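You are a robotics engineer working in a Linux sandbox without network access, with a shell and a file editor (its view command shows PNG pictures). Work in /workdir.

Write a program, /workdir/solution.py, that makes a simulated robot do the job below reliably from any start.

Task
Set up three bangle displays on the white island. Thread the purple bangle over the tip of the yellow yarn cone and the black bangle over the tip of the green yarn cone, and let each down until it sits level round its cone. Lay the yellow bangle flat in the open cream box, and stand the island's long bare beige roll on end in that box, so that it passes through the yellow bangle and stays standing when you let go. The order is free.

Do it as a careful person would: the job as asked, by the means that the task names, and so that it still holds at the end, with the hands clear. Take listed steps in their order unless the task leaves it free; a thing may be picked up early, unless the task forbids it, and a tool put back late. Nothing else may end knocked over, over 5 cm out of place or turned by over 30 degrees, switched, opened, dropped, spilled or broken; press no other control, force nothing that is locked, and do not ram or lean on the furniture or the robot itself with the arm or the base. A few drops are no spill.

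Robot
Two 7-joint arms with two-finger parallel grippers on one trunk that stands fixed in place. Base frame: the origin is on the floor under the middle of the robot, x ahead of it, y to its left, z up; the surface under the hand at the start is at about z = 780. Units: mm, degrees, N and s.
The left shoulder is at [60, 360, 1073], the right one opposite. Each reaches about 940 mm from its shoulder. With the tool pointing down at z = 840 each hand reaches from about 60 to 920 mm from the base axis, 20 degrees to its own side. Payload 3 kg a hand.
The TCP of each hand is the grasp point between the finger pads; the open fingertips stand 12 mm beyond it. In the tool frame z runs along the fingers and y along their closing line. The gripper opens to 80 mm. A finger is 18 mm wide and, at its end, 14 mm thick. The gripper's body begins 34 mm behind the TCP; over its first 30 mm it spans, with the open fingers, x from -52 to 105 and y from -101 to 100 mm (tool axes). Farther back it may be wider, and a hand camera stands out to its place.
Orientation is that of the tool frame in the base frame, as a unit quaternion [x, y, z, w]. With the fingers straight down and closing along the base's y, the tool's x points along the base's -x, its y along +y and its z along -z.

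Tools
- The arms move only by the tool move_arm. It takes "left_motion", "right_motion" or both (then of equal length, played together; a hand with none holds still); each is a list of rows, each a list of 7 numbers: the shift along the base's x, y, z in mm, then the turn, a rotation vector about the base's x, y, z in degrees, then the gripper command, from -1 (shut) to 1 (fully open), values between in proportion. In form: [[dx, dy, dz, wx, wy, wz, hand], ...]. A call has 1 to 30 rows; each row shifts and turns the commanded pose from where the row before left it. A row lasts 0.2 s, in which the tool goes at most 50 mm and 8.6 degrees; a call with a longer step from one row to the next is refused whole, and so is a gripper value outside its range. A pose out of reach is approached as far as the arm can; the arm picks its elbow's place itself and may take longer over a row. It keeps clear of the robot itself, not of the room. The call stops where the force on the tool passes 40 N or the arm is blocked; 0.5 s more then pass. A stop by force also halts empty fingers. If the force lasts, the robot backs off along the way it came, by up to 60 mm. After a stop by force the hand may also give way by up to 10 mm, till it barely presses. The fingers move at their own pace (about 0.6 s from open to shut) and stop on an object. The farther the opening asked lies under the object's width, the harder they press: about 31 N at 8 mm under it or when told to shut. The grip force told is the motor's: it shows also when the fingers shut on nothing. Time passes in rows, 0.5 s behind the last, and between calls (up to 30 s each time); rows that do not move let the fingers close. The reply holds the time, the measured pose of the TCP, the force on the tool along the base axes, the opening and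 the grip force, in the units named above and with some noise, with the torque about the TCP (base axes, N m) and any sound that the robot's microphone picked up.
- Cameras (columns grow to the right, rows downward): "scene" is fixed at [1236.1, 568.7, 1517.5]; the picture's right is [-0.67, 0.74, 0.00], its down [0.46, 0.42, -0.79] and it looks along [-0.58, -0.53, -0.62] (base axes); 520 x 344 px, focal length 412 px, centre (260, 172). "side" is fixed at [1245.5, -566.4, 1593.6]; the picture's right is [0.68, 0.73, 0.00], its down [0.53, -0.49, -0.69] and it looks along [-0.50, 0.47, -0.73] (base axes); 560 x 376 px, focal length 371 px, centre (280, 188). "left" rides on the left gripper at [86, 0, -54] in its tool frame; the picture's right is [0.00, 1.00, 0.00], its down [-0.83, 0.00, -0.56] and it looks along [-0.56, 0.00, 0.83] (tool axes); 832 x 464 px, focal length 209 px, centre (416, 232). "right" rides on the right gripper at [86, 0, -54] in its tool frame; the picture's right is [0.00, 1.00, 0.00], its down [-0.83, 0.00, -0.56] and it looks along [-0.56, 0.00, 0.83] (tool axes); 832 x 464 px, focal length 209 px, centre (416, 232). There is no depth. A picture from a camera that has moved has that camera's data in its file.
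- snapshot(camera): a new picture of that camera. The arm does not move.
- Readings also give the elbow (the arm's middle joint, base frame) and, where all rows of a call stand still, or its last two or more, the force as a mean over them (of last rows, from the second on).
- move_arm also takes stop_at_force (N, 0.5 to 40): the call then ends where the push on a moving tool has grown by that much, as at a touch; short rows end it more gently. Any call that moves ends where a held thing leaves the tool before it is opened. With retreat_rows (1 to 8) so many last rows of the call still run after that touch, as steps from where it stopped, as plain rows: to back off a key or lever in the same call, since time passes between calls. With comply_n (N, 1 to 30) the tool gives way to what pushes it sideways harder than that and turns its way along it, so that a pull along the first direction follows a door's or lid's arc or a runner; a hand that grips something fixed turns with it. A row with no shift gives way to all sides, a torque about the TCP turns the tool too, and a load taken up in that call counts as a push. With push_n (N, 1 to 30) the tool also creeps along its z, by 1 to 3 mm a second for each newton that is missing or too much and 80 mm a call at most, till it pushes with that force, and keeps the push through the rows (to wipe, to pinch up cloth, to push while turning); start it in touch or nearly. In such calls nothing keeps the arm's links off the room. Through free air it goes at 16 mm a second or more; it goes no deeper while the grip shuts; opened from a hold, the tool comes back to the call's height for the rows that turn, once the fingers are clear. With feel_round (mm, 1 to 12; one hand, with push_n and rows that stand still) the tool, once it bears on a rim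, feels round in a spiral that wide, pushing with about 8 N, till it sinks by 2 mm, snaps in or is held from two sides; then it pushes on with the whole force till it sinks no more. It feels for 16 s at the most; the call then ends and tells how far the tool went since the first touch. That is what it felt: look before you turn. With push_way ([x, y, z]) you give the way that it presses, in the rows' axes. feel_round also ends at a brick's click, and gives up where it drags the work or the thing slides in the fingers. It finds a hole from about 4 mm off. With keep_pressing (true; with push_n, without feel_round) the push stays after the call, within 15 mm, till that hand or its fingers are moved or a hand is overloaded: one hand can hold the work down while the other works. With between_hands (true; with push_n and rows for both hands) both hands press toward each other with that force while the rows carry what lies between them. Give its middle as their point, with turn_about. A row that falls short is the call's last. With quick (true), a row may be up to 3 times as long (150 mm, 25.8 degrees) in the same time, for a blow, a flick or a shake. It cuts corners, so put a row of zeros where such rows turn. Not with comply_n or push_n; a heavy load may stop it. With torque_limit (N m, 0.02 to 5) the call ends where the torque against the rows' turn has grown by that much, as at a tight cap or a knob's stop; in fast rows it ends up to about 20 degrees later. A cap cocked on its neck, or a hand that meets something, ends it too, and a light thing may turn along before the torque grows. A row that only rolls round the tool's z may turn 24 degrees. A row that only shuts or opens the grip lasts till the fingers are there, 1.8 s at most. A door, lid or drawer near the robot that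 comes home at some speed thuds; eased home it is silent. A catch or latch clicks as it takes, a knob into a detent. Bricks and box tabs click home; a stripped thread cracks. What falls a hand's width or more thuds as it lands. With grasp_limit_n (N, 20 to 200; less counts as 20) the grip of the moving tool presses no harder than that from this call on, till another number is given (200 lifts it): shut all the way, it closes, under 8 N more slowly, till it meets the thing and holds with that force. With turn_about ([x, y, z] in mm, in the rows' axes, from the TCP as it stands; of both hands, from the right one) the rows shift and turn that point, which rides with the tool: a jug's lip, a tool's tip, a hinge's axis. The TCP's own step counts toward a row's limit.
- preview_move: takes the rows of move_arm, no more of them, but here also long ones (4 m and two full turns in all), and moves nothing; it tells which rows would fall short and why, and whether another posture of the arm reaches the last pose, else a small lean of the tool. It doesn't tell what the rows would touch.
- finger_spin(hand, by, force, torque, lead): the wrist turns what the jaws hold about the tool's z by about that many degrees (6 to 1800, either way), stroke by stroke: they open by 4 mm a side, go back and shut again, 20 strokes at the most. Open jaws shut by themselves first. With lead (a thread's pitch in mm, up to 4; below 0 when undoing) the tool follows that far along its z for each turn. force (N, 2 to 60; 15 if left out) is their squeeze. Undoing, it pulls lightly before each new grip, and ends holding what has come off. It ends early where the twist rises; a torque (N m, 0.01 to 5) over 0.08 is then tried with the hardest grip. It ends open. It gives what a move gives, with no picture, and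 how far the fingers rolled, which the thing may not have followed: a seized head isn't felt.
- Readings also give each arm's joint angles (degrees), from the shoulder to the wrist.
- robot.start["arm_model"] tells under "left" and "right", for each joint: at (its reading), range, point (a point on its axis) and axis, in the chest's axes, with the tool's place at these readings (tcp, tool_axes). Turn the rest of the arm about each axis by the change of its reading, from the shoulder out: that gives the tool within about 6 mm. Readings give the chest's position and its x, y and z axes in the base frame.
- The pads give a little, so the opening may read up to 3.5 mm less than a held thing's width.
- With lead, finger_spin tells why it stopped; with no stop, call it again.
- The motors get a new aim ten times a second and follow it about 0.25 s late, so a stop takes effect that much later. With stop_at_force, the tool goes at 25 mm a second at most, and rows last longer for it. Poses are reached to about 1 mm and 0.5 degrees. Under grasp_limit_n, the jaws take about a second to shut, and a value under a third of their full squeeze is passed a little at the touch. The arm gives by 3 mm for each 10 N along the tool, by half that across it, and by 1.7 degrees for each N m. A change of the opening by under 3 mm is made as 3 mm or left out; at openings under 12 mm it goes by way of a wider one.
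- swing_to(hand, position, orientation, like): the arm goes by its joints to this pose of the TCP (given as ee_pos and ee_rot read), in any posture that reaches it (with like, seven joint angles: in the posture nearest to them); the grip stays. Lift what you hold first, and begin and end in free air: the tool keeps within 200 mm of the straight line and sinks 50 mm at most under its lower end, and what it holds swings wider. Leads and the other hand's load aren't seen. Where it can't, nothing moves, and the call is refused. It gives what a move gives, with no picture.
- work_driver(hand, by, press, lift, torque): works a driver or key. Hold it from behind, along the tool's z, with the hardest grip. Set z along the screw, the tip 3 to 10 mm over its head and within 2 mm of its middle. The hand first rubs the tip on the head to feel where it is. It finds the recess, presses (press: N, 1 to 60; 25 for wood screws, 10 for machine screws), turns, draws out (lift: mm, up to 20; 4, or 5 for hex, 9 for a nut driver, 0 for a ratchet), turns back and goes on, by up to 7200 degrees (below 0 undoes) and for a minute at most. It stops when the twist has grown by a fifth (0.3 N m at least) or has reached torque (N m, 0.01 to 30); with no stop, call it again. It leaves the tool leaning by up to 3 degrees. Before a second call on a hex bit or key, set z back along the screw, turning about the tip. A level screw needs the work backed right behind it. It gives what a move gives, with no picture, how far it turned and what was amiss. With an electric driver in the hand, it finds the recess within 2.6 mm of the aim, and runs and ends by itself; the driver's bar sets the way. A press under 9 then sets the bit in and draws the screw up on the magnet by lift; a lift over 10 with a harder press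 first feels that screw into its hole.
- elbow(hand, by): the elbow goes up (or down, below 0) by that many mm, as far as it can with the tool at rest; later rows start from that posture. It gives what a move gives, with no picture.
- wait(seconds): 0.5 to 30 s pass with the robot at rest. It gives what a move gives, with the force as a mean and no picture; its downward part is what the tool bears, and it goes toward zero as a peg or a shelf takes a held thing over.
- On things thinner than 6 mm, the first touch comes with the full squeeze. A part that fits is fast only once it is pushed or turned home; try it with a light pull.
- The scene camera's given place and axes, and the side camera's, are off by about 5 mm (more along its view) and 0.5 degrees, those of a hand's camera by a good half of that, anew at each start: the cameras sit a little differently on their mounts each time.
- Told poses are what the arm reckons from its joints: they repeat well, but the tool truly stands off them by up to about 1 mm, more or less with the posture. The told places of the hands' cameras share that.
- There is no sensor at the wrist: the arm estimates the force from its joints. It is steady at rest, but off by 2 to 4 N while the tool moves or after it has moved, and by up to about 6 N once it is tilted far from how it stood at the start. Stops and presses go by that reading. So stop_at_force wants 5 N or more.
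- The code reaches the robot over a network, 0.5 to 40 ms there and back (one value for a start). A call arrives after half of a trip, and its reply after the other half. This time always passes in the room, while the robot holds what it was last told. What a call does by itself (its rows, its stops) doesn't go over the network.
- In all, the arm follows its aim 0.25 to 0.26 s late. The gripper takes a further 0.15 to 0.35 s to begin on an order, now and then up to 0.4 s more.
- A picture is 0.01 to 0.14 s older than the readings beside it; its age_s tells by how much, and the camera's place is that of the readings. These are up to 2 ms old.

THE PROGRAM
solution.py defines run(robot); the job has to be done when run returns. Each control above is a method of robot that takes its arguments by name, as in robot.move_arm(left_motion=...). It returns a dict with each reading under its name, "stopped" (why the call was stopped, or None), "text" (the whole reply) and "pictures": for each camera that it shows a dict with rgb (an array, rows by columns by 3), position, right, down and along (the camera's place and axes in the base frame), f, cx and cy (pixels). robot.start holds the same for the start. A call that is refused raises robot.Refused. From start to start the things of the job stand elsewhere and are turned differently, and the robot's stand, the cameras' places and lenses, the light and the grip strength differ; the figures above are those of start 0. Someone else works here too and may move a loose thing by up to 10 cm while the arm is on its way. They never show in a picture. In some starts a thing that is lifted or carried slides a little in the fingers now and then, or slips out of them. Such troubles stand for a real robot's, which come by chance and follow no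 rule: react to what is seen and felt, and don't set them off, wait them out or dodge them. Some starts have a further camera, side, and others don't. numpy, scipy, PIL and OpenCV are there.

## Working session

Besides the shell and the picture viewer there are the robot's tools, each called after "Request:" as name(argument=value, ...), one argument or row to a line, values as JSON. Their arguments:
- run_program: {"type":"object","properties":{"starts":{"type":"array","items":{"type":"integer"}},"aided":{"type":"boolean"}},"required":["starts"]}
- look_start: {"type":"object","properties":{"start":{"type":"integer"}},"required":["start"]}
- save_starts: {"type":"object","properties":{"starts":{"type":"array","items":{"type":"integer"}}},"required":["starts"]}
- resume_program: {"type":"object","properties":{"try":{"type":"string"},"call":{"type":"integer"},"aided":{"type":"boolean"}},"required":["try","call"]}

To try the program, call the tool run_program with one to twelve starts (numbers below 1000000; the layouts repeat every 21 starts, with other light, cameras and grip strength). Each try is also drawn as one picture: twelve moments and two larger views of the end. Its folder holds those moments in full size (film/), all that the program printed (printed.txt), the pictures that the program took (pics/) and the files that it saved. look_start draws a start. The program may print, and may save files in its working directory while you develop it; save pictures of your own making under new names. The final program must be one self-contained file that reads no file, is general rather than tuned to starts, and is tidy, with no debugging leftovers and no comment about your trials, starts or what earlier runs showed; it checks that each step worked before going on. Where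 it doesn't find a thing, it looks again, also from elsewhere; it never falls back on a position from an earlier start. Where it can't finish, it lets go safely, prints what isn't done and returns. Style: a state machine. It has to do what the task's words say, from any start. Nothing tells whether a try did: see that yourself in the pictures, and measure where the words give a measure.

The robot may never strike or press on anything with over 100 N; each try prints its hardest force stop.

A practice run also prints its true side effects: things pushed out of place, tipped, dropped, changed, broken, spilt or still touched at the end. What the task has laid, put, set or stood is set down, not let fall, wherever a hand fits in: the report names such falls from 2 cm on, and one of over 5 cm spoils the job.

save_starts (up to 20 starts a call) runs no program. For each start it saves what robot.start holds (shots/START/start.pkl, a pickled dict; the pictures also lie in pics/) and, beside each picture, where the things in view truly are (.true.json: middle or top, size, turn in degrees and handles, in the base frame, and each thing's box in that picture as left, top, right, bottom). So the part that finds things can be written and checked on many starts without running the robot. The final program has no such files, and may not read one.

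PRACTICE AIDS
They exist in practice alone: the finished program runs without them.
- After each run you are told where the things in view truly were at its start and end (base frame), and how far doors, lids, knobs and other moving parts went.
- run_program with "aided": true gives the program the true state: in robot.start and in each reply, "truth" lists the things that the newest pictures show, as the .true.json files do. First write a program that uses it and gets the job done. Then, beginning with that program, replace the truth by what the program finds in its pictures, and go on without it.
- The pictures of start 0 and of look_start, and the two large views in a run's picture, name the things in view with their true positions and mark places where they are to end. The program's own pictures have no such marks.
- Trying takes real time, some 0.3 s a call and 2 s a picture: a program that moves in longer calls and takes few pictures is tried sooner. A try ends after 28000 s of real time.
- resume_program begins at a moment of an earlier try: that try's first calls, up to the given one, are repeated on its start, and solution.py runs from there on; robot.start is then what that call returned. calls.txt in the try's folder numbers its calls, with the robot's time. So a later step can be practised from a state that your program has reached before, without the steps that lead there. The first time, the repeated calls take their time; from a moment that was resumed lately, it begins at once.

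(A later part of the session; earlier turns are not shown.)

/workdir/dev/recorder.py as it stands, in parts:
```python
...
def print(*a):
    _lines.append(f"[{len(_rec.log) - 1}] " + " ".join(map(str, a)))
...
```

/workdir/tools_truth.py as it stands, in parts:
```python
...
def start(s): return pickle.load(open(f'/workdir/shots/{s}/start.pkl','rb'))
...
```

```bash
cd /workdir && sed -n 1000,1559p solution.py
```

```text
    def __init__(self, arm, scene, but, other_balls, random):
        self.arm, self.chain, self.random = arm, arm.chain, random
        self.things, self.clutter, self.leeway = scene.known(but), scene.clutter, scene.leeway
        self.other_balls = other_balls[other_balls[:, 3] > 20] + [0, 0, 0, 12]

    def gaps(self, balls, entered=None):
        """For each obstacle, its gap to the nearest of the balls; entered counts as hollow."""
        middles, radii = balls[..., :3], balls[..., 3]
        fields = [t.distance(middles) if t is entered else t.bulk(middles) for t in self.things]
        if self.clutter:
            fields.append(self.clutter.bulk(middles) + self.leeway)
        gaps = [(field - radii).min(-1) for field in fields]
        gaps.append((middles[..., 2] - TABLE - radii).min(-1) * 3 + 6)
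        gaps.append(outside_by(middles[..., 0] - radii - self.TRUNK,
                               middles[..., 2] - radii - self.TRUNK_TOP).min(-1))
        near = balls[..., radii.reshape(-1, radii.shape[-1])[0] > 20, :]
        between = np.linalg.norm(near[..., None, :3] - self.other_balls[:, :3], axis=-1)
        gaps.append((between - near[..., 3:] - self.other_balls[:, 3]).min((-1, -2)) / 2)
        return np.stack(gaps, -1)

    def crowding(self, gaps):
        """Cost of the gaps along each route; infinite where something is touched."""
        gaps = gaps.min(1)
        return np.where(gaps.min(1) > 0.5, 3 * (ramp(gaps, self.ROOMY, 0) ** 2).sum(1), np.inf)

    def options(self, routes, opening, entered=None, extra=0.0):
        """The ways to follow the routes, the cheapest first."""
        if not routes:
            return []
        routes, hand = np.array(routes), hand_balls(opening)
        extra = extra + np.zeros(len(routes))
        able = np.isfinite(self.crowding(self.gaps(placed(routes, hand), entered)) + extra)
        able &= np.linalg.norm(routes[..., :3, 3] - self.chain.points[0], axis=2).max(1) < 1050
        which = np.repeat(np.flatnonzero(able), 12)
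        if not len(which):
            return []
        joints = np.tile([0.0, 35.0, 0.0, 95.0, 0.0, 0.0, 0.0], (len(which), 1))
        joints[:, 2] = self.random.uniform(-25, 25, len(which))
        joints[:, 4:] = self.random.uniform(self.chain.low[4:], self.chain.high[4:], (len(which), 3))
        lowest = routes[0, :, 2, 3].argmin()
        joints, reached = self.chain.solve(routes[which, lowest], joints, 40, settle=30)
        which, postures = which[reached], {lowest: joints[reached]}
        if not len(which):
            return []
        reached = True
        for k in [*range(lowest - 1, -1, -1), *range(lowest + 1, routes.shape[1])]:
            postures[k], there = self.chain.solve(routes[which, k], postures[k + np.sign(lowest - k)], 8)
            reached = reached & there
        joints = np.stack([postures[k] for k in sorted(postures)], 1)
        balls = self.chain.balls(joints.reshape(-1, 7), hand).reshape(*joints.shape[:2], -1, 4)
        margin = self.chain.margin(joints).min(1)
        cost = (extra[which] + self.crowding(self.gaps(balls, entered))
                + 3 * ramp(margin, 24, 4) ** 2
                + np.abs(joints[:, :, 2]).max(1) / 90
                + np.ptp(joints, axis=1).max(1) / 90
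                + np.abs(joints[:, 0] - self.arm.joints).sum(1) / 900)
        good = reached & (margin > 5) & np.isfinite(cost)
        distinct = {}
        for i in np.argsort(cost):
            if good[i]:
                distinct.setdefault((which[i], *np.round(joints[i, 0, 4:] / 60)),
                                    Option(cost[i], routes[which[i]], joints[i]))
        return list(distinct.values())

    def path(self, goal):
        """Postures from the present one to the goal, with clear joint moves between them, or None."""
        start, carried = self.arm.joints, self.arm.carried()

        def slack(path):
            joints = np.vstack([np.linspace(a, b, int(np.abs(b - a).max() / 3) + 2)
                                for a, b in zip(path, path[1:])])
            gaps = self.gaps(self.chain.balls(joints, carried)).min(1)
            wanted = np.minimum(gaps[0] + 0.5 * np.abs(joints - start).max(1),
                                gaps[-1] + 0.5 * np.abs(joints - goal).max(1))
            return (gaps - np.minimum(wanted, self.ROOMY)).min(), gaps.min() - min(gaps[0], gaps[-1], 8)

        lift = np.array([0, -1, 0, 0.4, 0, 0, 0])
        rises = [[]] + [[amount * lift] for amount in (7, 15, 26)]
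        paths = [[start, *(start + up for up in first), *(goal + up for up in last), goal]
                 for first, last in itertools.product(rises, repeat=2)]
        for _ in range(60):
            aside = self.random.normal(8 * lift, [12, 8, 12, 12, 25, 20, 25], (2, 7))
            paths.append([start, start + 0.2 * (goal - start) + aside[0],
                          goal + 0.2 * (start - goal) + aside[1], goal])
        paths = [path for path in paths if all(self.chain.margin(q) > 5 for q in path[1:-1])]
        paths.sort(key=lambda p: (np.abs(np.diff(p, axis=0)) @ [3, 3, 2, 2, 1, 1, 0.5]).sum())
        tight = []
        for path in paths:
            roomy, safe = slack(path)
            if roomy > -3:
                return path
            if safe > -2:
                tight.append((roomy, path))
        return max(tight, key=lambda found: found[0])[1] if tight else None


# --------------------------------------------------------------------------
# The goals
# --------------------------------------------------------------------------

class Goal:
    """A thing, and where it is to be.

    base: what it is set on or into; stops: the heights above its place at which it is
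    lined up on the way down; near, level: by how much it may end aside and tilted.
    """

    PLAY = 12.0                 # by how much it may end too high or too low
    axis = UP
    entered = None

    def __init__(self, thing, base):
        self.thing, self.base = thing, base

    def ready(self):
        return self.thing.pose is not None and (not self.base or self.base.pose is not None)

    def poses(self):
        """The poses in which the thing may be let go."""
        return spun(pose_of(self.place), 15)

    def met(self, drop=0.0):
        return (self.ready() and apart(self.thing.pose, pose_of(self.place)) < self.near
                and abs(self.thing.place[2] - self.place[2]) < self.PLAY + drop
                and abs(self.thing.pose[:3, 2] @ self.axis) > np.cos(np.radians(self.level)))


class OnCone(Goal):
    grips, stops, near, level = OUTSIDE_GRIPS, (80, 33), 12, 11

    def __str__(self):
        return f"the {self.thing.name} level round the {self.base.name}"

    @property
    def place(self):
        return self.base.place + Cone.SEAT * UP


class InBox(Goal):
    grips, stops, near, level = INSIDE_GRIPS, (130, 55), 24, 14

    def __str__(self):
        return f"the {self.thing.name} flat in the box"

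    @property
    def entered(self):
        return self.base

    @property
    def place(self):
        return self.base.place + (Box.WALL + Bangle.HALF) * UP

    def poses(self):
        """A hand that has to lean far meets the rim just before the bangle meets the floor."""
        return [shifted(pose, drop * UP) for drop in (0, 6, 12) for pose in super().poses()]


class Standing(Goal):
    grips, stops, near, level = ROLL_GRIPS, (75, 30), 20, 4

    def __init__(self, thing, bedding):
        super().__init__(thing, bedding.thing)
        self.bedding = bedding

    def __str__(self):
        return f"the roll on end in the box, through the {self.base.name}"

    def ready(self):
        return super().ready() and self.bedding.met()

    @property
    def place(self):
        return np.r_[self.base.place[:2], TABLE + Box.WALL + Roll.HALF]


class OnIsland(Goal):
    """A free spot, where a thing is put down to be taken up in another way."""

    stops, near, level = (100, 30), 30, 30

    def __init__(self, thing, scene, random):
        super().__init__(thing, None)
        self.grips = ROLL_GRIPS if thing is scene.roll else OUTSIDE_GRIPS + INSIDE_GRIPS
        spots = np.array([thing.shape.resting(*spot) for spot in
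                          random.uniform([520, -380, 0], [820, 380, 180], (400, 3))])
        middles = placed(spots, thing.shape.balls)[..., :3]
        room = [solid.bulk(middles) for solid in [*scene.known(but=thing), scene.clutter]]
        room = np.min(room + [middles[..., 0] - 420], axis=(0, 2))
        self.spot = spots[np.argmax(np.minimum(room, 120) - 0.1 * np.abs(spots[:, 1, 3]))]
        self.place, self.axis = self.spot[:3, 3], self.spot[:3, 2]

    def poses(self):
        return spun(self.spot, 15) + spun(flipped(self.spot), 15)


# --------------------------------------------------------------------------
# The job
# --------------------------------------------------------------------------

class Job:
    """The state machine.  Each state is a method that returns the next one.

    survey -> choose -> reach -> grasp -> carry -> line_up -> lower -> release -> choose ...
    A failed check leads to recover, too many of them to give_up.  The job is done when a
    survey shows all goals met.
    """

    HIGH = 1290.0
    LOOKOUTS = ((800, 430, 15), (680, 130, -20), (540, 420, 0))     # x, y, yaw for the left hand
    MOST_SETBACKS, MOST_PLANS = 20, 70

    def __init__(self, robot):
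        self.robot = robot
        readings = dict(robot.start)
        self.arms = [Arm(robot, side, readings) for side in ("left", "right")]
        self.random = np.random.default_rng(0)
        self.scene = scene = Scene()
        purple, black, yellow, _ = scene.bangles
        bedding = InBox(yellow, scene.box)
        self.goals = [OnCone(purple, scene.cones[0]), OnCone(black, scene.cones[1]),
                      bedding, Standing(scene.roll, bedding)]
        self.arm = self.watcher = self.arms[0]
        self.goal = self.grip = self.picks = self.option = None
        self.surveyed = False
        self.drop = 0.0
        self.setbacks = self.plans = self.surveys = self.presses = 0
        self.tries = Counter()

    def run(self):
        state = self.begin
        while state:
            try:
                state = state()
            except Setback as setback:
                print(f"Setback: {setback}.")
                self.setbacks += 1
                if state == self.give_up:
                    break
                state = self.recover if self.setbacks <= self.MOST_SETBACKS else self.give_up
        for goal in self.goals:
            print(f"{'Done' if goal.met() else 'Not done'}: {goal}.")

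    # Helpers

    def other(self, arm):
        return self.arms[arm is self.arms[0]]

    def planner(self, arm, but=None, other_balls=None):
        other = self.other(arm)
        if other_balls is None:
            other_balls = other.chain.balls(other.joints[None], other.carried())[0]
        return Planner(arm, self.scene, but or arm.load, other_balls, self.random)

    def travel(self, arm, options, planner=None):
        """Swings to the first of the options that a clear path leads to, and returns it."""
        planner = planner or self.planner(arm)
        for option in options[:12]:
            path = planner.path(option.joints[0])
            if path:
                arm.swing(path, option.route[0])
                return option
        raise Setback(f"there is no clear way for the {arm.side} arm")

    def go_high(self, arm, lookout):
        x, y, yaw = lookout
        pose = pose_of([x, arm.sign * y, self.HIGH], tool_rotation(arm.sign * yaw, 34))
        if differ(pose, arm.pose, 10, 3):
            self.travel(arm, self.planner(arm).options([[pose]], OPEN))

    def park(self):
        """Takes both hands clear, the higher one first."""
        for arm in sorted(self.arms, key=lambda arm: -arm.pose[2, 3]):
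            self.go_high(arm, self.LOOKOUTS[-1])
            arm.set_opening(OPEN)

    def look(self, arm):
        view = arm.view(arm.shoot(), self.other(arm).balls())
        if self.arm.load:
            self.arm.check_hold()
            self.arm.load.pose = self.arm.pose @ self.arm.in_hand
        return [view]

    def find_again(self, thing, views):
        pose = self.scene.track(thing, views)
        if pose is None:
            raise Setback(f"the {thing.name} is not where it was")
        thing.pose = pose

    def check_load(self, views):
        """Measures how the load sits in the fingers."""
        arm, load = self.arm, self.arm.load
        others = self.scene.known(but=load)
        across = arm.pose[:3, 1]
        for pitch in (0, -20, 20, -45, 45):
            guess = pose_of(load.place, turn(across, pitch) @ load.pose[:3, :3])
            found = held_fit(load, guess, arm.pose, views, others, arm.grip.deadband)
            if found.sound:
                load.pose = found.pose
                arm.in_hand = np.linalg.inv(arm.pose) @ load.pose
                return
        raise Setback(f"the {load.name} does not sit in the fingers as it should")

    def variety(self, thing, count):
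        """Random costs, which lead to other ways with a thing that has been tried often."""
        return self.random.uniform(0, np.clip(self.tries[thing] - 1, 0, 4) / 2, count)

    def pick_options(self, arm, thing, grip):
        tools = np.array(spun(thing.pose, 15) + spun(flipped(thing.pose), 15)) @ np.linalg.inv(grip.in_hand)
        tools = tools[tools[:, 2, 2] < 0.1]
        extra = grip.cost + 3 * np.abs(tools[:, 2, 1])
        extra += self.variety(thing, len(tools))
        return self.planner(arm, but=thing).options(
            [pick_route(tool, grip) for tool in tools], grip.before, self.scene.box, extra)

    def place_options(self, arm, goal, grip, in_hand):
        poses = np.array(goal.poses())
        tools = poses @ np.linalg.inv(in_hand)
        extra = np.where(tools[:, 2, 2] < 0.4, 3 * np.abs(tools[:, 2, 1]), np.inf)
        extra += 0.25 * (poses[:, 2, 3] - goal.place[2])
        extra += self.variety(goal.thing, len(tools))
        opening = max(grip.after, np.mean(grip.widths))
        return self.planner(arm, but=goal.thing).options(
            [place_route(tool, grip, goal.stops[0]) for tool in tools], opening, goal.entered, extra)

    def placeable(self, goal):
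        return any(self.place_options(arm, goal, grip, grip.in_hand)
                   for arm, grip in itertools.product(self.arms, goal.grips))

    def candidates(self, left):
        """The goals in the order in which to try them, and after them detours over a free spot.

        The roll waits for the others, because it is easily knocked over.  A thing that has
        failed often goes to the back.
        """
        steps = [(goal, detour) for detour in (False, True) for goal in left if goal.ready()]
        steps.sort(key=lambda step: (self.tries[step[0].thing] // 5, isinstance(step[0], Standing)))
        for goal, detour in steps:
            if not detour:
                yield goal
            elif self.placeable(goal):
                yield OnIsland(goal.thing, self.scene, self.random)

    def plan(self, goal):
        """The hand and grip that suit both the picking and the placing best, or None."""
        plans = []
        for arm, grip in itertools.product(self.arms, goal.grips):
            picks = self.pick_options(arm, goal.thing, grip)
            places = picks and self.place_options(arm, goal, grip, grip.in_hand)
            if places:
                picks = reranked(picks, lambda pick: least_cost(carried_to(places, pick.joints[-1])))
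                plans.append((least_cost(picks), arm, grip, picks))
        return min(plans, key=lambda plan: plan[0], default=None)

    def watch_options(self, placing):
        """Poses of the free hand from which its camera sees the roll and the box from the side."""
        holder, helper = self.arm, self.other(self.arm)
        swept = holder.chain.balls(placing.joints, holder.carried()).reshape(-1, 4)
        hand = placed(placing.route[WORK - 2:WORK + 1], hand_balls(holder.opening)).reshape(-1, 4)
        base, routes, extra = self.goal.base.place, [], []
        cones = [cone for cone in self.scene.cones if cone.pose is not None]
        for yaw, away, height, spin in itertools.product(range(0, 360, 20), (270, 340), (340, 410), (0, 180)):
            eye = base - away * heading(yaw) + height * UP
            camera = pose_of(eye, tool_rotation(yaw, 48) @ turn(UP, 90 + spin))
            sight = np.linspace(base, eye, 30)
            past_hand = np.linalg.norm(sight[:, None] - hand[:, :3], axis=2) - hand[:, 3]
            free = min(gaps.min() for gaps in (past_hand, *(cone.bulk(sight) for cone in cones)))
            along = heading(yaw) @ placing.route[WORK][:3, 2]
            routes.append([camera @ np.linalg.inv(helper.mount)])
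            extra.append(np.inf if along > 0.6 else 3 * along ** 2 + 3 * ramp(free, 40, 0) + away / 200)
        return self.planner(helper, other_balls=swept).options(routes, OPEN, extra=np.array(extra))

    def aim(self, height):
        """The tool pose that holds the load as its goal wants it, at a height above its place."""
        rotation, in_hand = self.option.route[WORK][:3, :3], self.arm.in_hand
        axis = rotation @ in_hand[:3, 2]
        rotation = bend(axis, self.goal.axis * np.sign(self.goal.axis @ axis)) @ rotation
        return pose_of(self.goal.place + (height + self.drop) * UP - rotation @ in_hand[:3, 3], rotation)

    def watch(self):
        """Looks at the load and at its base.  Tells whether the plan for setting it down holds.

        From the side, distances show less well, so a base stays put unless it has plainly moved.
        """
        goal = self.goal
        if not goal.base:
            return True
        views, before = self.look(self.watcher), goal.base.pose
        self.check_load(views)
        moved = self.scene.notice_moves(views, but=(goal.thing, goal.base))
        from_side = self.watcher is not self.arm
        if not (from_side and self.scene.stays(goal.base, views)):
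            self.find_again(goal.base, views)
        if from_side and not differ(goal.base.pose, before, 14, 10):
            goal.base.pose = before
        if not goal.ready():
            self.find_again(self.scene.box, views)
        if not goal.ready():
            raise Setback(f"the {goal.base.name} is out of place")
        aim = self.aim(0)
        return not moved and not differ(aim, self.option.route[WORK], 22, 8) and self.arm.reaches(aim)

    # States

    def begin(self):
        for arm in sorted(self.arms, key=lambda arm: arm.sign * arm.pose[1, 3], reverse=True):
            x, y, _ = self.LOOKOUTS[-1]
            arm.move(pose_of([x, arm.sign * y, self.HIGH], arm.pose[:3, :3]), 45)
        return self.survey

    def survey(self):
        """Looks over the island with both hands; each time from other places."""
        views = []
        for arm in self.arms:
            aside = self.random.uniform(-1, 0.5, (2, 3)) * [90, 70, 15] * (self.surveys > 0)
            shots = []
            for lookout in [*(self.LOOKOUTS[:2] + aside), self.LOOKOUTS[-1]]:
                self.go_high(arm, lookout)
                shots.append(arm.shoot())
            if arm.mount is None:
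                arm.calibrate(shots)
            views += [arm.view(shot, self.other(arm).balls()) for shot in shots]
        balls = np.vstack([arm.balls() for arm in self.arms])
        pictures = [self.robot.snapshot(camera=camera)["pictures"][camera]
                    for camera in ("scene", "side") if camera in self.robot.start["pictures"]]
        self.scene.survey(views, [View(p, colour_cast([p]), camera_pose(p), balls) for p in pictures])
        self.surveys += 1
        self.surveyed = True
        return self.choose

    def choose(self):
        """Plans the next goal.  The job ends only on a fresh survey."""
        left = [goal for goal in self.goals if not goal.met()]
        if not left:
            return None if self.surveyed else self.survey
        self.plans += 1
        if self.plans > self.MOST_PLANS:
            return self.give_up
        for goal in self.candidates(left):
            plan = self.plan(goal)
            if plan:
                _, self.arm, self.grip, self.picks = plan
                self.goal = goal
                return self.reach
        self.scene.leeway = min(self.scene.leeway + 8, 24)
        raise Setback("what is left cannot be seen or reached")

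    def reach(self):
        """Brings the fingers to the thing, and follows it with the camera on the way."""
        arm, thing, grip = self.arm, self.goal.thing, self.grip
        self.surveyed = False
        self.go_high(self.other(arm), self.LOOKOUTS[-1])
        arm.set_opening(grip.before)
        route, planned = self.travel(arm, self.picks).route, thing.pose
        for following in (2, 3, WORK) if grip.come.any() else (2, WORK):
            views = self.look(arm)
            moved = self.scene.notice_moves(views, but=(thing,))
            self.find_again(thing, views)
            if moved or differ(thing.pose, planned, 14, 6):
                arm.move(route[0])
                return self.choose
            arm.move(follow(planned, thing.pose) @ route[following], force=None if following == 2 else 6)
        return self.grasp

    def grasp(self):
        arm, thing = self.arm, self.goal.thing
        self.tries[thing] += 1
        arm.set_opening(self.grip.hold)
        arm.load, arm.grip = thing, self.grip
        planned = arm.pose @ self.grip.in_hand
        arm.in_hand = np.linalg.inv(arm.pose) @ follow(planned, thing.pose) @ planned
        arm.check_hold()
        arm.move(shifted(arm.pose, 110 * UP), 14)
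        if thing is not self.scene.roll:
            self.check_load(self.look(arm))
        return self.carry

    def carry(self):
        """Takes the load above its place.  The roll hides that from its own hand, so the other watches."""
        arm, goal = self.arm, self.goal
        self.plans += 1
        if self.plans > self.MOST_PLANS:
            return self.give_up
        self.go_high(self.other(arm), self.LOOKOUTS[-1])
        self.watcher = self.other(arm) if isinstance(goal, Standing) else arm
        options = carried_to(self.place_options(arm, goal, arm.grip, arm.in_hand), arm.joints)
        if self.watcher is not arm:
            options = reranked(options[:12], lambda option: least_cost(self.watch_options(option)))
        self.option = self.travel(arm, options)
        self.drop = (self.option.route[WORK] @ arm.in_hand)[2, 3] - goal.place[2]
        if self.watcher is not arm:
            self.travel(self.watcher, self.watch_options(self.option))
        return self.line_up

    def line_up(self):
        """Brings the load from stop to stop, and corrects it there by what the camera shows."""
        arm = self.arm
        hover, low = self.goal.stops
        if not self.watch():
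            return self.carry
        arm.move(self.aim(hover))
        for _ in range(3):
            arm.move(self.aim(low), force=6)
            if not self.watch():
                arm.move(shifted(arm.pose, (hover - low) * UP))
                return self.carry
            if not differ(self.aim(low), arm.pose, 1.5, 1.5):
                break
        return self.lower

    def lower(self):
        """Lets the load down till it rests, and checks there that it may be let go."""
        arm, goal = self.arm, self.goal
        arm.press_down(self.aim(-self.drop - 2 * goal.PLAY))
        arm.load.pose = arm.pose @ arm.in_hand
        if goal.base:
            self.check_load(self.look(self.watcher))
        if goal.met(self.drop):
            return self.release
        arm.move(shifted(arm.pose, (self.aim(goal.stops[0])[2, 3] - arm.pose[2, 3]) * UP))
        self.presses += 1
        if self.presses % 3 == 0:
            raise Setback(f"the {goal.thing.name} did not go down into its place")
        return self.line_up

    def release(self):
        """Lets go, draws the fingers away and looks how the thing has come to rest."""
        arm, goal = self.arm, self.goal
        arm.load = None
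        arm.set_opening(arm.grip.after)
        if arm.grip.go.any():
            arm.move(shifted(arm.pose, arm.pose[:3, :3] @ arm.grip.go), 10)
        arm.slide(shifted(arm.pose, 100 * UP))
        self.find_again(goal.thing, self.look(self.watcher))
        self.park()
        return self.choose if goal.met() else self.survey

    def recover(self):
        """Draws the hand up.  What it still holds is put down; then everything is looked for anew."""
        arm = self.arm
        arm.recheck_load()
        if arm.load and isinstance(self.goal, OnIsland):
            arm.let_go()
        arm.draw_up()
        if arm.load:
            self.goal = OnIsland(arm.load, self.scene, self.random)
            return self.carry
        self.park()
        return self.survey

    def give_up(self):
        """Sets down what is held, and takes the hands clear."""
        self.arm.recheck_load()
        if self.arm.load:
            self.arm.let_go()
        self.arm.draw_up()
        self.park()


def run(robot):
    Job(robot).run()
```

```bash
cd /workdir && cut -c1-260 runs/034_start376/calls.txt | head -70; echo; cut -c1-200 runs/034_start378/calls.txt | wc -l
```

```text
1 1.9 s move_arm
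2 3.8 s move_arm
3 5.8 s swing_to
4 7.7 s swing_to
5 9.7 s swing_to
6 10.7 s wait
7 10.7 s snapshot
8 11.8 s swing_to
9 13.9 s swing_to
10 14.9 s wait
11 14.9 s snapshot
12 17.4 s swing_to
13 18.4 s wait
14 18.4 s snapshot
15 20.6 s swing_to
16 22.5 s swing_to
17 24.5 s swing_to
18 25.5 s wait
19 25.5 s snapshot
20 27.4 s swing_to
21 28.8 s swing_to
22 29.8 s wait
23 29.8 s snapshot
24 31.7 s swing_to
25 32.7 s wait
26 32.7 s snapshot
27 32.9 s snapshot
28 32.9 s snapshot
29 39.9 s swing_to
30 41.7 s swing_to
31 43.5 s swing_to
32 44.5 s wait
33 44.5 s snapshot
34 45.9 s move_arm
35 46.9 s wait
36 46.9 s snapshot
37 49.1 s move_arm
38 50.1 s wait
39 50.1 s snapshot
40 51.7 s move_arm
41 53.7 s move_arm
42 55.0 s move_arm
43 56.0 s wait
44 60.9 s move_arm
45 62.7 s swing_to
46 64.4 s swing_to
47 66.1 s swing_to
48 68.0 s move_arm
49 70.2 s swing_to
50 71.1 s swing_to
51 72.1 s wait
52 72.1 s snapshot
53 73.6 s swing_to
54 74.6 s wait
55 74.6 s snapshot
56 75.6 s swing_to
57 78.2 s swing_to
58 79.2 s wait
59 79.2 s snapshot
60 82.0 s swing_to
61 83.0 s wait
62 83.0 s snapshot
63 84.4 s swing_to
64 85.4 s wait
65 85.4 s snapshot
66 87.5 s swing_to
67 88.5 s wait
68 88.5 s snapshot
69 88.7 s snapshot
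70 88.7 s snapshot

281
```

```bash
cd /workdir && awk '{printf "%s:%s ", $1, $4} END {print ""}' runs/034_start378/calls.txt | sed 's/move_arm/M/g; s/swing_to/S/g; s/snapshot/p/g; s/wait/w/g' && cat > solution.py <<'EOF'
def run(robot):
    print(robot.start["text"])
EOF
```

```text
1:M 2:M 3:S 4:S 5:S 6:w 7:p 8:S 9:w 10:p 11:S 12:S 13:w 14:p 15:S 16:S 17:S 18:w 19:p 20:S 21:w 22:p 23:S 24:w 25:p 26:p 27:p 28:S 29:S 30:S 31:w 32:p 33:M 34:w 35:p 36:M 37:w 38:p 39:M 40:M 41:M 42:w 43:p 44:S 45:S 46:w 47:p 48:M 49:M 50:w 51:p 52:M 53:M 54:w 55:p 56:M 57:M 58:M 59:w 60:p 61:S 62:S 63:M 64:S 65:S 66:w 67:p 68:M 69:w 70:p 71:M 72:M 73:M 74:w 75:p 76:S 77:w 78:p 79:M 80:M 81:w 82:p 83:M 84:M 85:w 86:p 87:M 88:M 89:w 90:p 91:S 92:S 93:M 94:M 95:S 96:S 97:w 98:p 99:M 100:w 101:p 102:M 103:M 104:S 105:S 106:S 107:S 108:w 109:p 110:M 111:w 112:p 113:M 114:M 115:M 116:S 117:S 118:S 119:S 120:S 121:S 122:S 123:w 124:p 125:M 126:M 127:w 128:p 129:M 130:M 131:w 132:p 133:M 134:M 135:M 136:w 137:p 138:S 139:S 140:S 141:S 142:S 143:S 144:S 145:w 146:S 147:S 148:w 149:p 150:S 151:S 152:w 153:p 154:S 155:S 156:w 157:p 158:S 159:S 160:w 161:p 162:w 163:S 164:S 165:S 166:S 167:w 168:p 169:S 170:w 171:p 172:S 173:w 174:p 175:S 176:S 177:w 178:p 179:S 180:S 181:w 182:p 183:S 184:w 185:p 186:p 187:p 188:S 189:w 190:p 191:M 192:w 193:p 194:M 195:M 196:w 197:p 198:M 199:M 200:M 201:w 202:M 203:S 204:S 205:M 206:S 207:S 208:w 209:p 210:S 211:w 212:p 213:S 214:w 215:p 216:S 217:S 218:w 219:p 220:S 221:w 222:p 223:S 224:w 225:p 226:p 227:p 228:S 229:w 230:p 231:M 232:w 233:p 234:M 235:w 236:p 237:M 238:M 239:M 240:w 241:p 242:S 243:S 244:w 245:p 246:M 247:M 248:w 249:p 250:M 251:M 252:w 253:p 254:M 255:M 256:M 257:w 258:p 259:S 260:S 261:S 262:w 263:p 264:S 265:w 266:p 267:S 268:w 269:p 270:S 271:w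 272:p 273:S 274:w 275:p 276:S 277:S 278:w 279:p 280:p 281:p 
```

View /workdir/runs/034_start376/film.png

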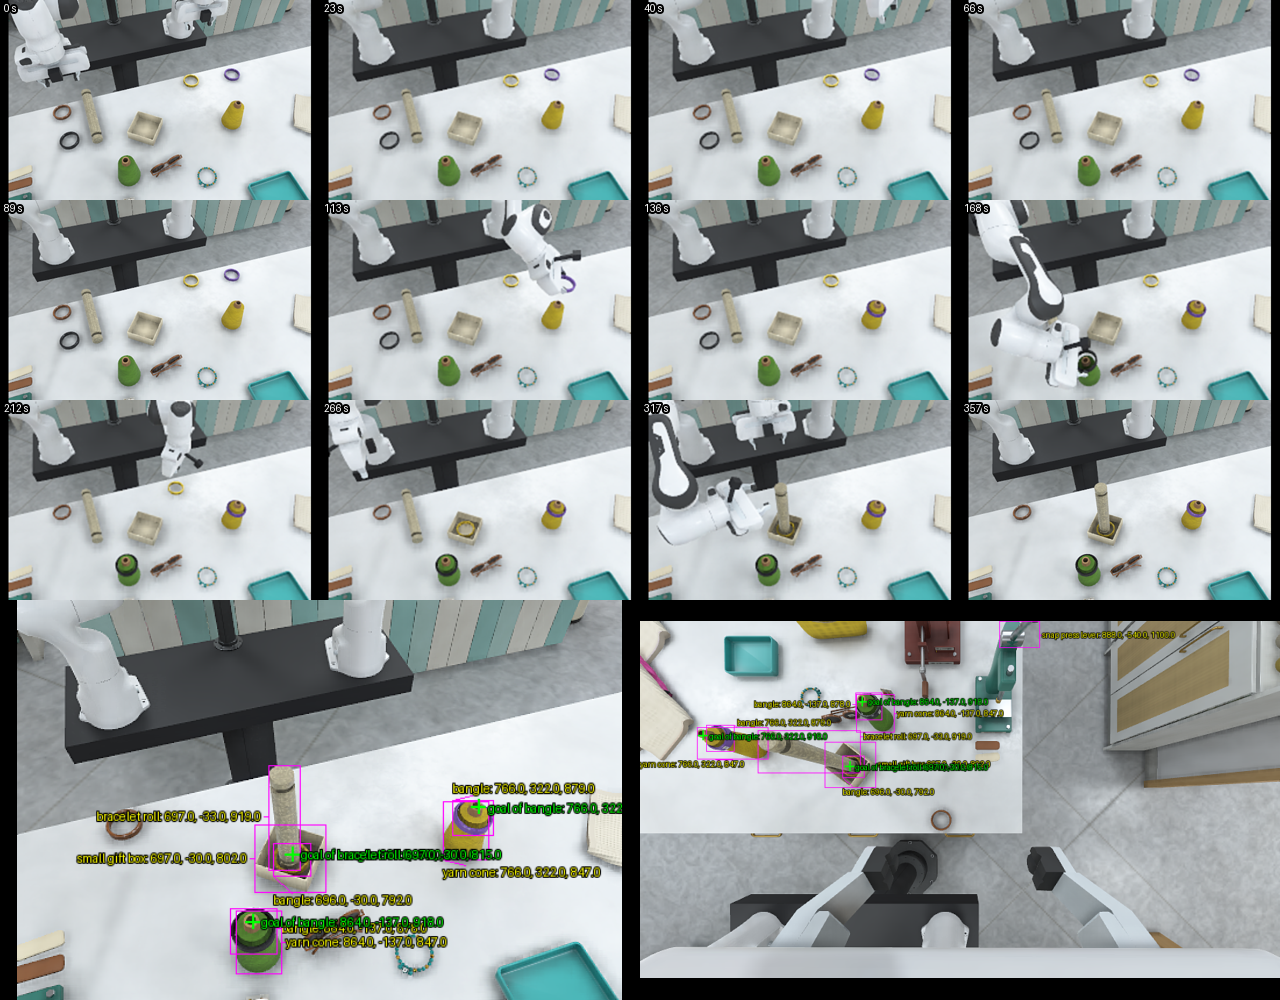

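Request:
resume_program(
  try="034_start376",
  call=42,
)

```text
start 376: the program ran to its end; ended at 55 s after 0 calls; force stops 0; side effects: none; picture: runs/035_start376/film.png
truly, at the start (base frame, mm): bangle middle [521.0, 456.0, 788.0], turned -15.0 degrees; yarn cone middle [766.0, 322.0, 847.0], turned 1.0 degrees; bangle middle [652.0, -331.0, 788.0], turned 1.0 degrees; yarn cone middle [864.0, -137.0, 847.0], turned 69.0 degrees; bangle middle [499.0, 250.0, 788.0], turned 18.0 degrees; small gift box middle [697.0, -30.0, 802.0], turned 142.0 degrees; bracelet roll middle [561.0, -230.0, 801.0], turned -177.0 degrees; bangle middle [501.0, -350.0, 788.0], turned -90.0 degrees; snap press lever middle [888.0, -540.0, 1100.0], turned to -0.0 degrees (shut 0.0, open 48.0); leather tab middle [730.0, -520.0, 782.0], turned -84.0 degrees; leather tab middle [775.0, -520.0, 782.0], turned -90.0 degrees; snap press ram middle [890.0, -540.0, 925.0], slid to -0.0 (shut 0.0, open 40.0); island ribbon drawer middle [616.0, -418.0, 653.0], slid to 0.0 (shut 0.0, open 336.0)
truly, at the end (base frame, mm): bangle middle [523.0, 454.0, 788.0], turned -13.0 degrees; yarn cone middle [766.0, 322.0, 847.0], turned 1.0 degrees; bangle middle [652.0, -331.0, 788.0], turned 1.0 degrees; yarn cone middle [864.0, -137.0, 847.0], turned 69.0 degrees; bangle middle [499.0, 250.0, 788.0], turned 18.0 degrees; small gift box middle [697.0, -30.0, 802.0], turned 142.0 degrees; bracelet roll middle [561.0, -230.0, 801.0], turned -177.0 degrees; island bracelet drawer middle [616.0, 408.0, 653.0], slid to 0.0 (shut 0.0, open 336.0); snap press lever middle [888.0, -540.0, 1100.0], turned to -0.0 degrees (shut 0.0, open 48.0)
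truly, parts that move: snap press lever turns from 0 (shut) to 48 (open) degrees: -0 at the start, -0 to -0 on the way, -0 at the end; snap press ram slides from 0 (shut) to 40 (open) mm: -0 at the start, -0 to -0 on the way, -0 at the end; island ribbon drawer slides from 0 (shut) to 336 (open) mm: 0 at the start, 0 to 0 on the way, 0 at the end; island bracelet drawer slides from 0 (shut) to 336 (open) mm: 0 at the start, 0 to 0 on the way, 0 at the end
t: 55.0
left_ee_pos: [521.3, 452.7, 860.1]
left_ee_rot: [0.576, 0.719, 0.244, -0.303]
left_ft_force: [3.3, 2.3, -3.6]
left_moment: [0.21, 0.11, 0.34]
left_gripper_width: 60.4
left_finger_force: 0.1
left_joint angles: [3.1, 17.4, -1.4, 133.0, -54.0, 58.5, -34.1]
left_elbow: [233.0, 353.1, 1350.1]
right_ee_pos: [540.8, -419.6, 1289.4]
right_ee_rot: [0.956, 0.001, 0.293, -0.001]
right_ft_force: [0.9, 2.8, 1.3]
right_moment: [-0.22, 0.14, -0.25]
right_gripper_width: 79.9
right_finger_force: 0.1
right_joint angles: [14.1, -33.4, -17.6, 129.7, -9.8, 48.5, -179.5]
right_elbow: [-38.9, -411.0, 1380.0]
left joints allow a turn about the tool's z of: [170.0, -150.0]
chest position: [-0.2, -0.2, 1073.0]
chest axes: [[1.0, -0.0001, 0.0001], [0.0001, 1.0, 0.0001], [-0.0001, -0.0001, 1.0]]
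stopped in row 5 (left hand): the held thing left the tool; the commanded pose is now the measured one
```

Request:
resume_program(
  try="034_start378",
  call=200,
)

```text
start 378: the program ran to its end; ended at 288 s after 0 calls; force stops 0; side effects: none; picture: runs/036_start378/film.png
truly, at the start (base frame, mm): bangle middle [768.0, 373.0, 788.0], turned -121.0 degrees; yarn cone middle [837.0, 61.0, 847.0], turned -102.0 degrees; bangle middle [821.0, -458.0, 788.0], turned 64.0 degrees; yarn cone middle [778.0, -323.0, 847.0], turned 38.0 degrees; bangle middle [518.0, -50.0, 788.0], turned 95.0 degrees; small gift box middle [804.0, -147.0, 802.0], turned 91.0 degrees; bracelet roll middle [637.0, -35.0, 801.0], turned 108.0 degrees; bangle middle [615.0, -400.0, 788.0], turned -90.0 degrees; snap press lever middle [888.0, -590.0, 1100.0], turned to -0.0 degrees (shut 0.0, open 48.0)
truly, at the end (base frame, mm): bangle middle [837.0, 61.0, 878.0], turned -171.0 degrees; yarn cone middle [837.0, 61.0, 847.0], turned -102.0 degrees; bangle middle [722.0, -463.0, 788.0], turned 64.0 degrees; yarn cone middle [778.0, -323.0, 847.0], turned 38.0 degrees; bangle middle [805.0, -147.0, 792.0], turned 105.0 degrees; small gift box middle [805.0, -147.0, 802.0], turned 91.0 degrees; bracelet roll middle [805.0, -146.0, 919.0], turned -172.0 degrees; leather tab middle [730.0, -570.0, 782.0], turned -84.0 degrees; bangle middle [615.0, -400.0, 788.0], turned -90.0 degrees; leather tab middle [775.0, -570.0, 782.0], turned -90.0 degrees; island ribbon drawer middle [616.0, -468.0, 653.0], slid to 0.0 (shut 0.0, open 336.0); snap press ram middle [890.0, -590.0, 925.0], slid to -0.0 (shut 0.0, open 40.0); hat stretcher crank middle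 [977.0, -345.0, 812.0], turned to 0.0 degrees (shut 0.0, open 360.0); snap press lever middle [888.0, -590.0, 1100.0], turned to -0.0 degrees (shut 0.0, open 48.0); earring holder middle [948.0, -210.0, 800.0], turned -100.0 degrees
truly, parts that move: snap press lever turns from 0 (shut) to 48 (open) degrees: -0 at the start, -0 to -0 on the way, -0 at the end; snap press ram slides from 0 (shut) to 40 (open) mm: -0 at the start, -0 to -0 on the way, -0 at the end; island bracelet drawer slides from 0 (shut) to 336 (open) mm: 0 at the start, 0 to 0 on the way, 0 at the end; island shell drawer slides from 0 (shut) to 336 (open) mm: 0 at the start, 0 to 0 on the way, 0 at the end; hat stretcher crank turns from 0 (shut) to 360 (open) degrees: 0 at the start, 0 to 0 on the way, 0 at the end; hat stretcher block slides from -22 (shut) to 0 (open) mm: 0 at the start, 0 to 0 on the way, 0 at the end; island ribbon drawer slides from 0 (shut) to 336 (open) mm: 0 at the start, 0 to 0 on the way, 0 at the end
t: 287.9
left_ee_pos: [540.3, 419.6, 1290.4]
left_ee_rot: [0.956, 0.0, 0.294, -0.001]
left_ft_force: [1.7, 0.0, -0.5]
left_moment: [0.09, 0.16, 0.07]
left_gripper_width: 79.9
left_finger_force: 0.1
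left_joint angles: [15.8, -33.8, -18.8, 129.6, -11.4, 48.8, -178.3]
left_elbow: [-40.0, 416.0, 1378.9]
right_ee_pos: [719.2, -457.6, 850.3]
right_ee_rot: [0.973, -0.096, 0.208, 0.019]
right_ft_force: [0.2, 0.0, 1.3]
right_moment: [0.01, -0.02, -0.19]
right_gripper_width: 61.6
right_finger_force: 0.1
right_joint angles: [-21.9, 33.4, 10.6, 115.9, -32.1, 8.2, -152.2]
right_elbow: [289.9, -436.0, 1292.0]
right joints allow a turn about the tool's z of: [340.0, -80.0]
chest position: [-0.4, 0.0, 1072.9]
chest axes: [[1.0, 0.0001, 0.0002], [-0.0001, 1.0, -0.0001], [-0.0002, 0.0001, 1.0]]
stopped in row 4 (right hand): the held thing left the tool; the commanded pose is now the measured one
```

```bash
cd /workdir && cp dev/final_v3.py solution.py && md5sum solution.py
```

```text
0c1d0b2bacd4b5519adedcb88b851781  solution.py
```

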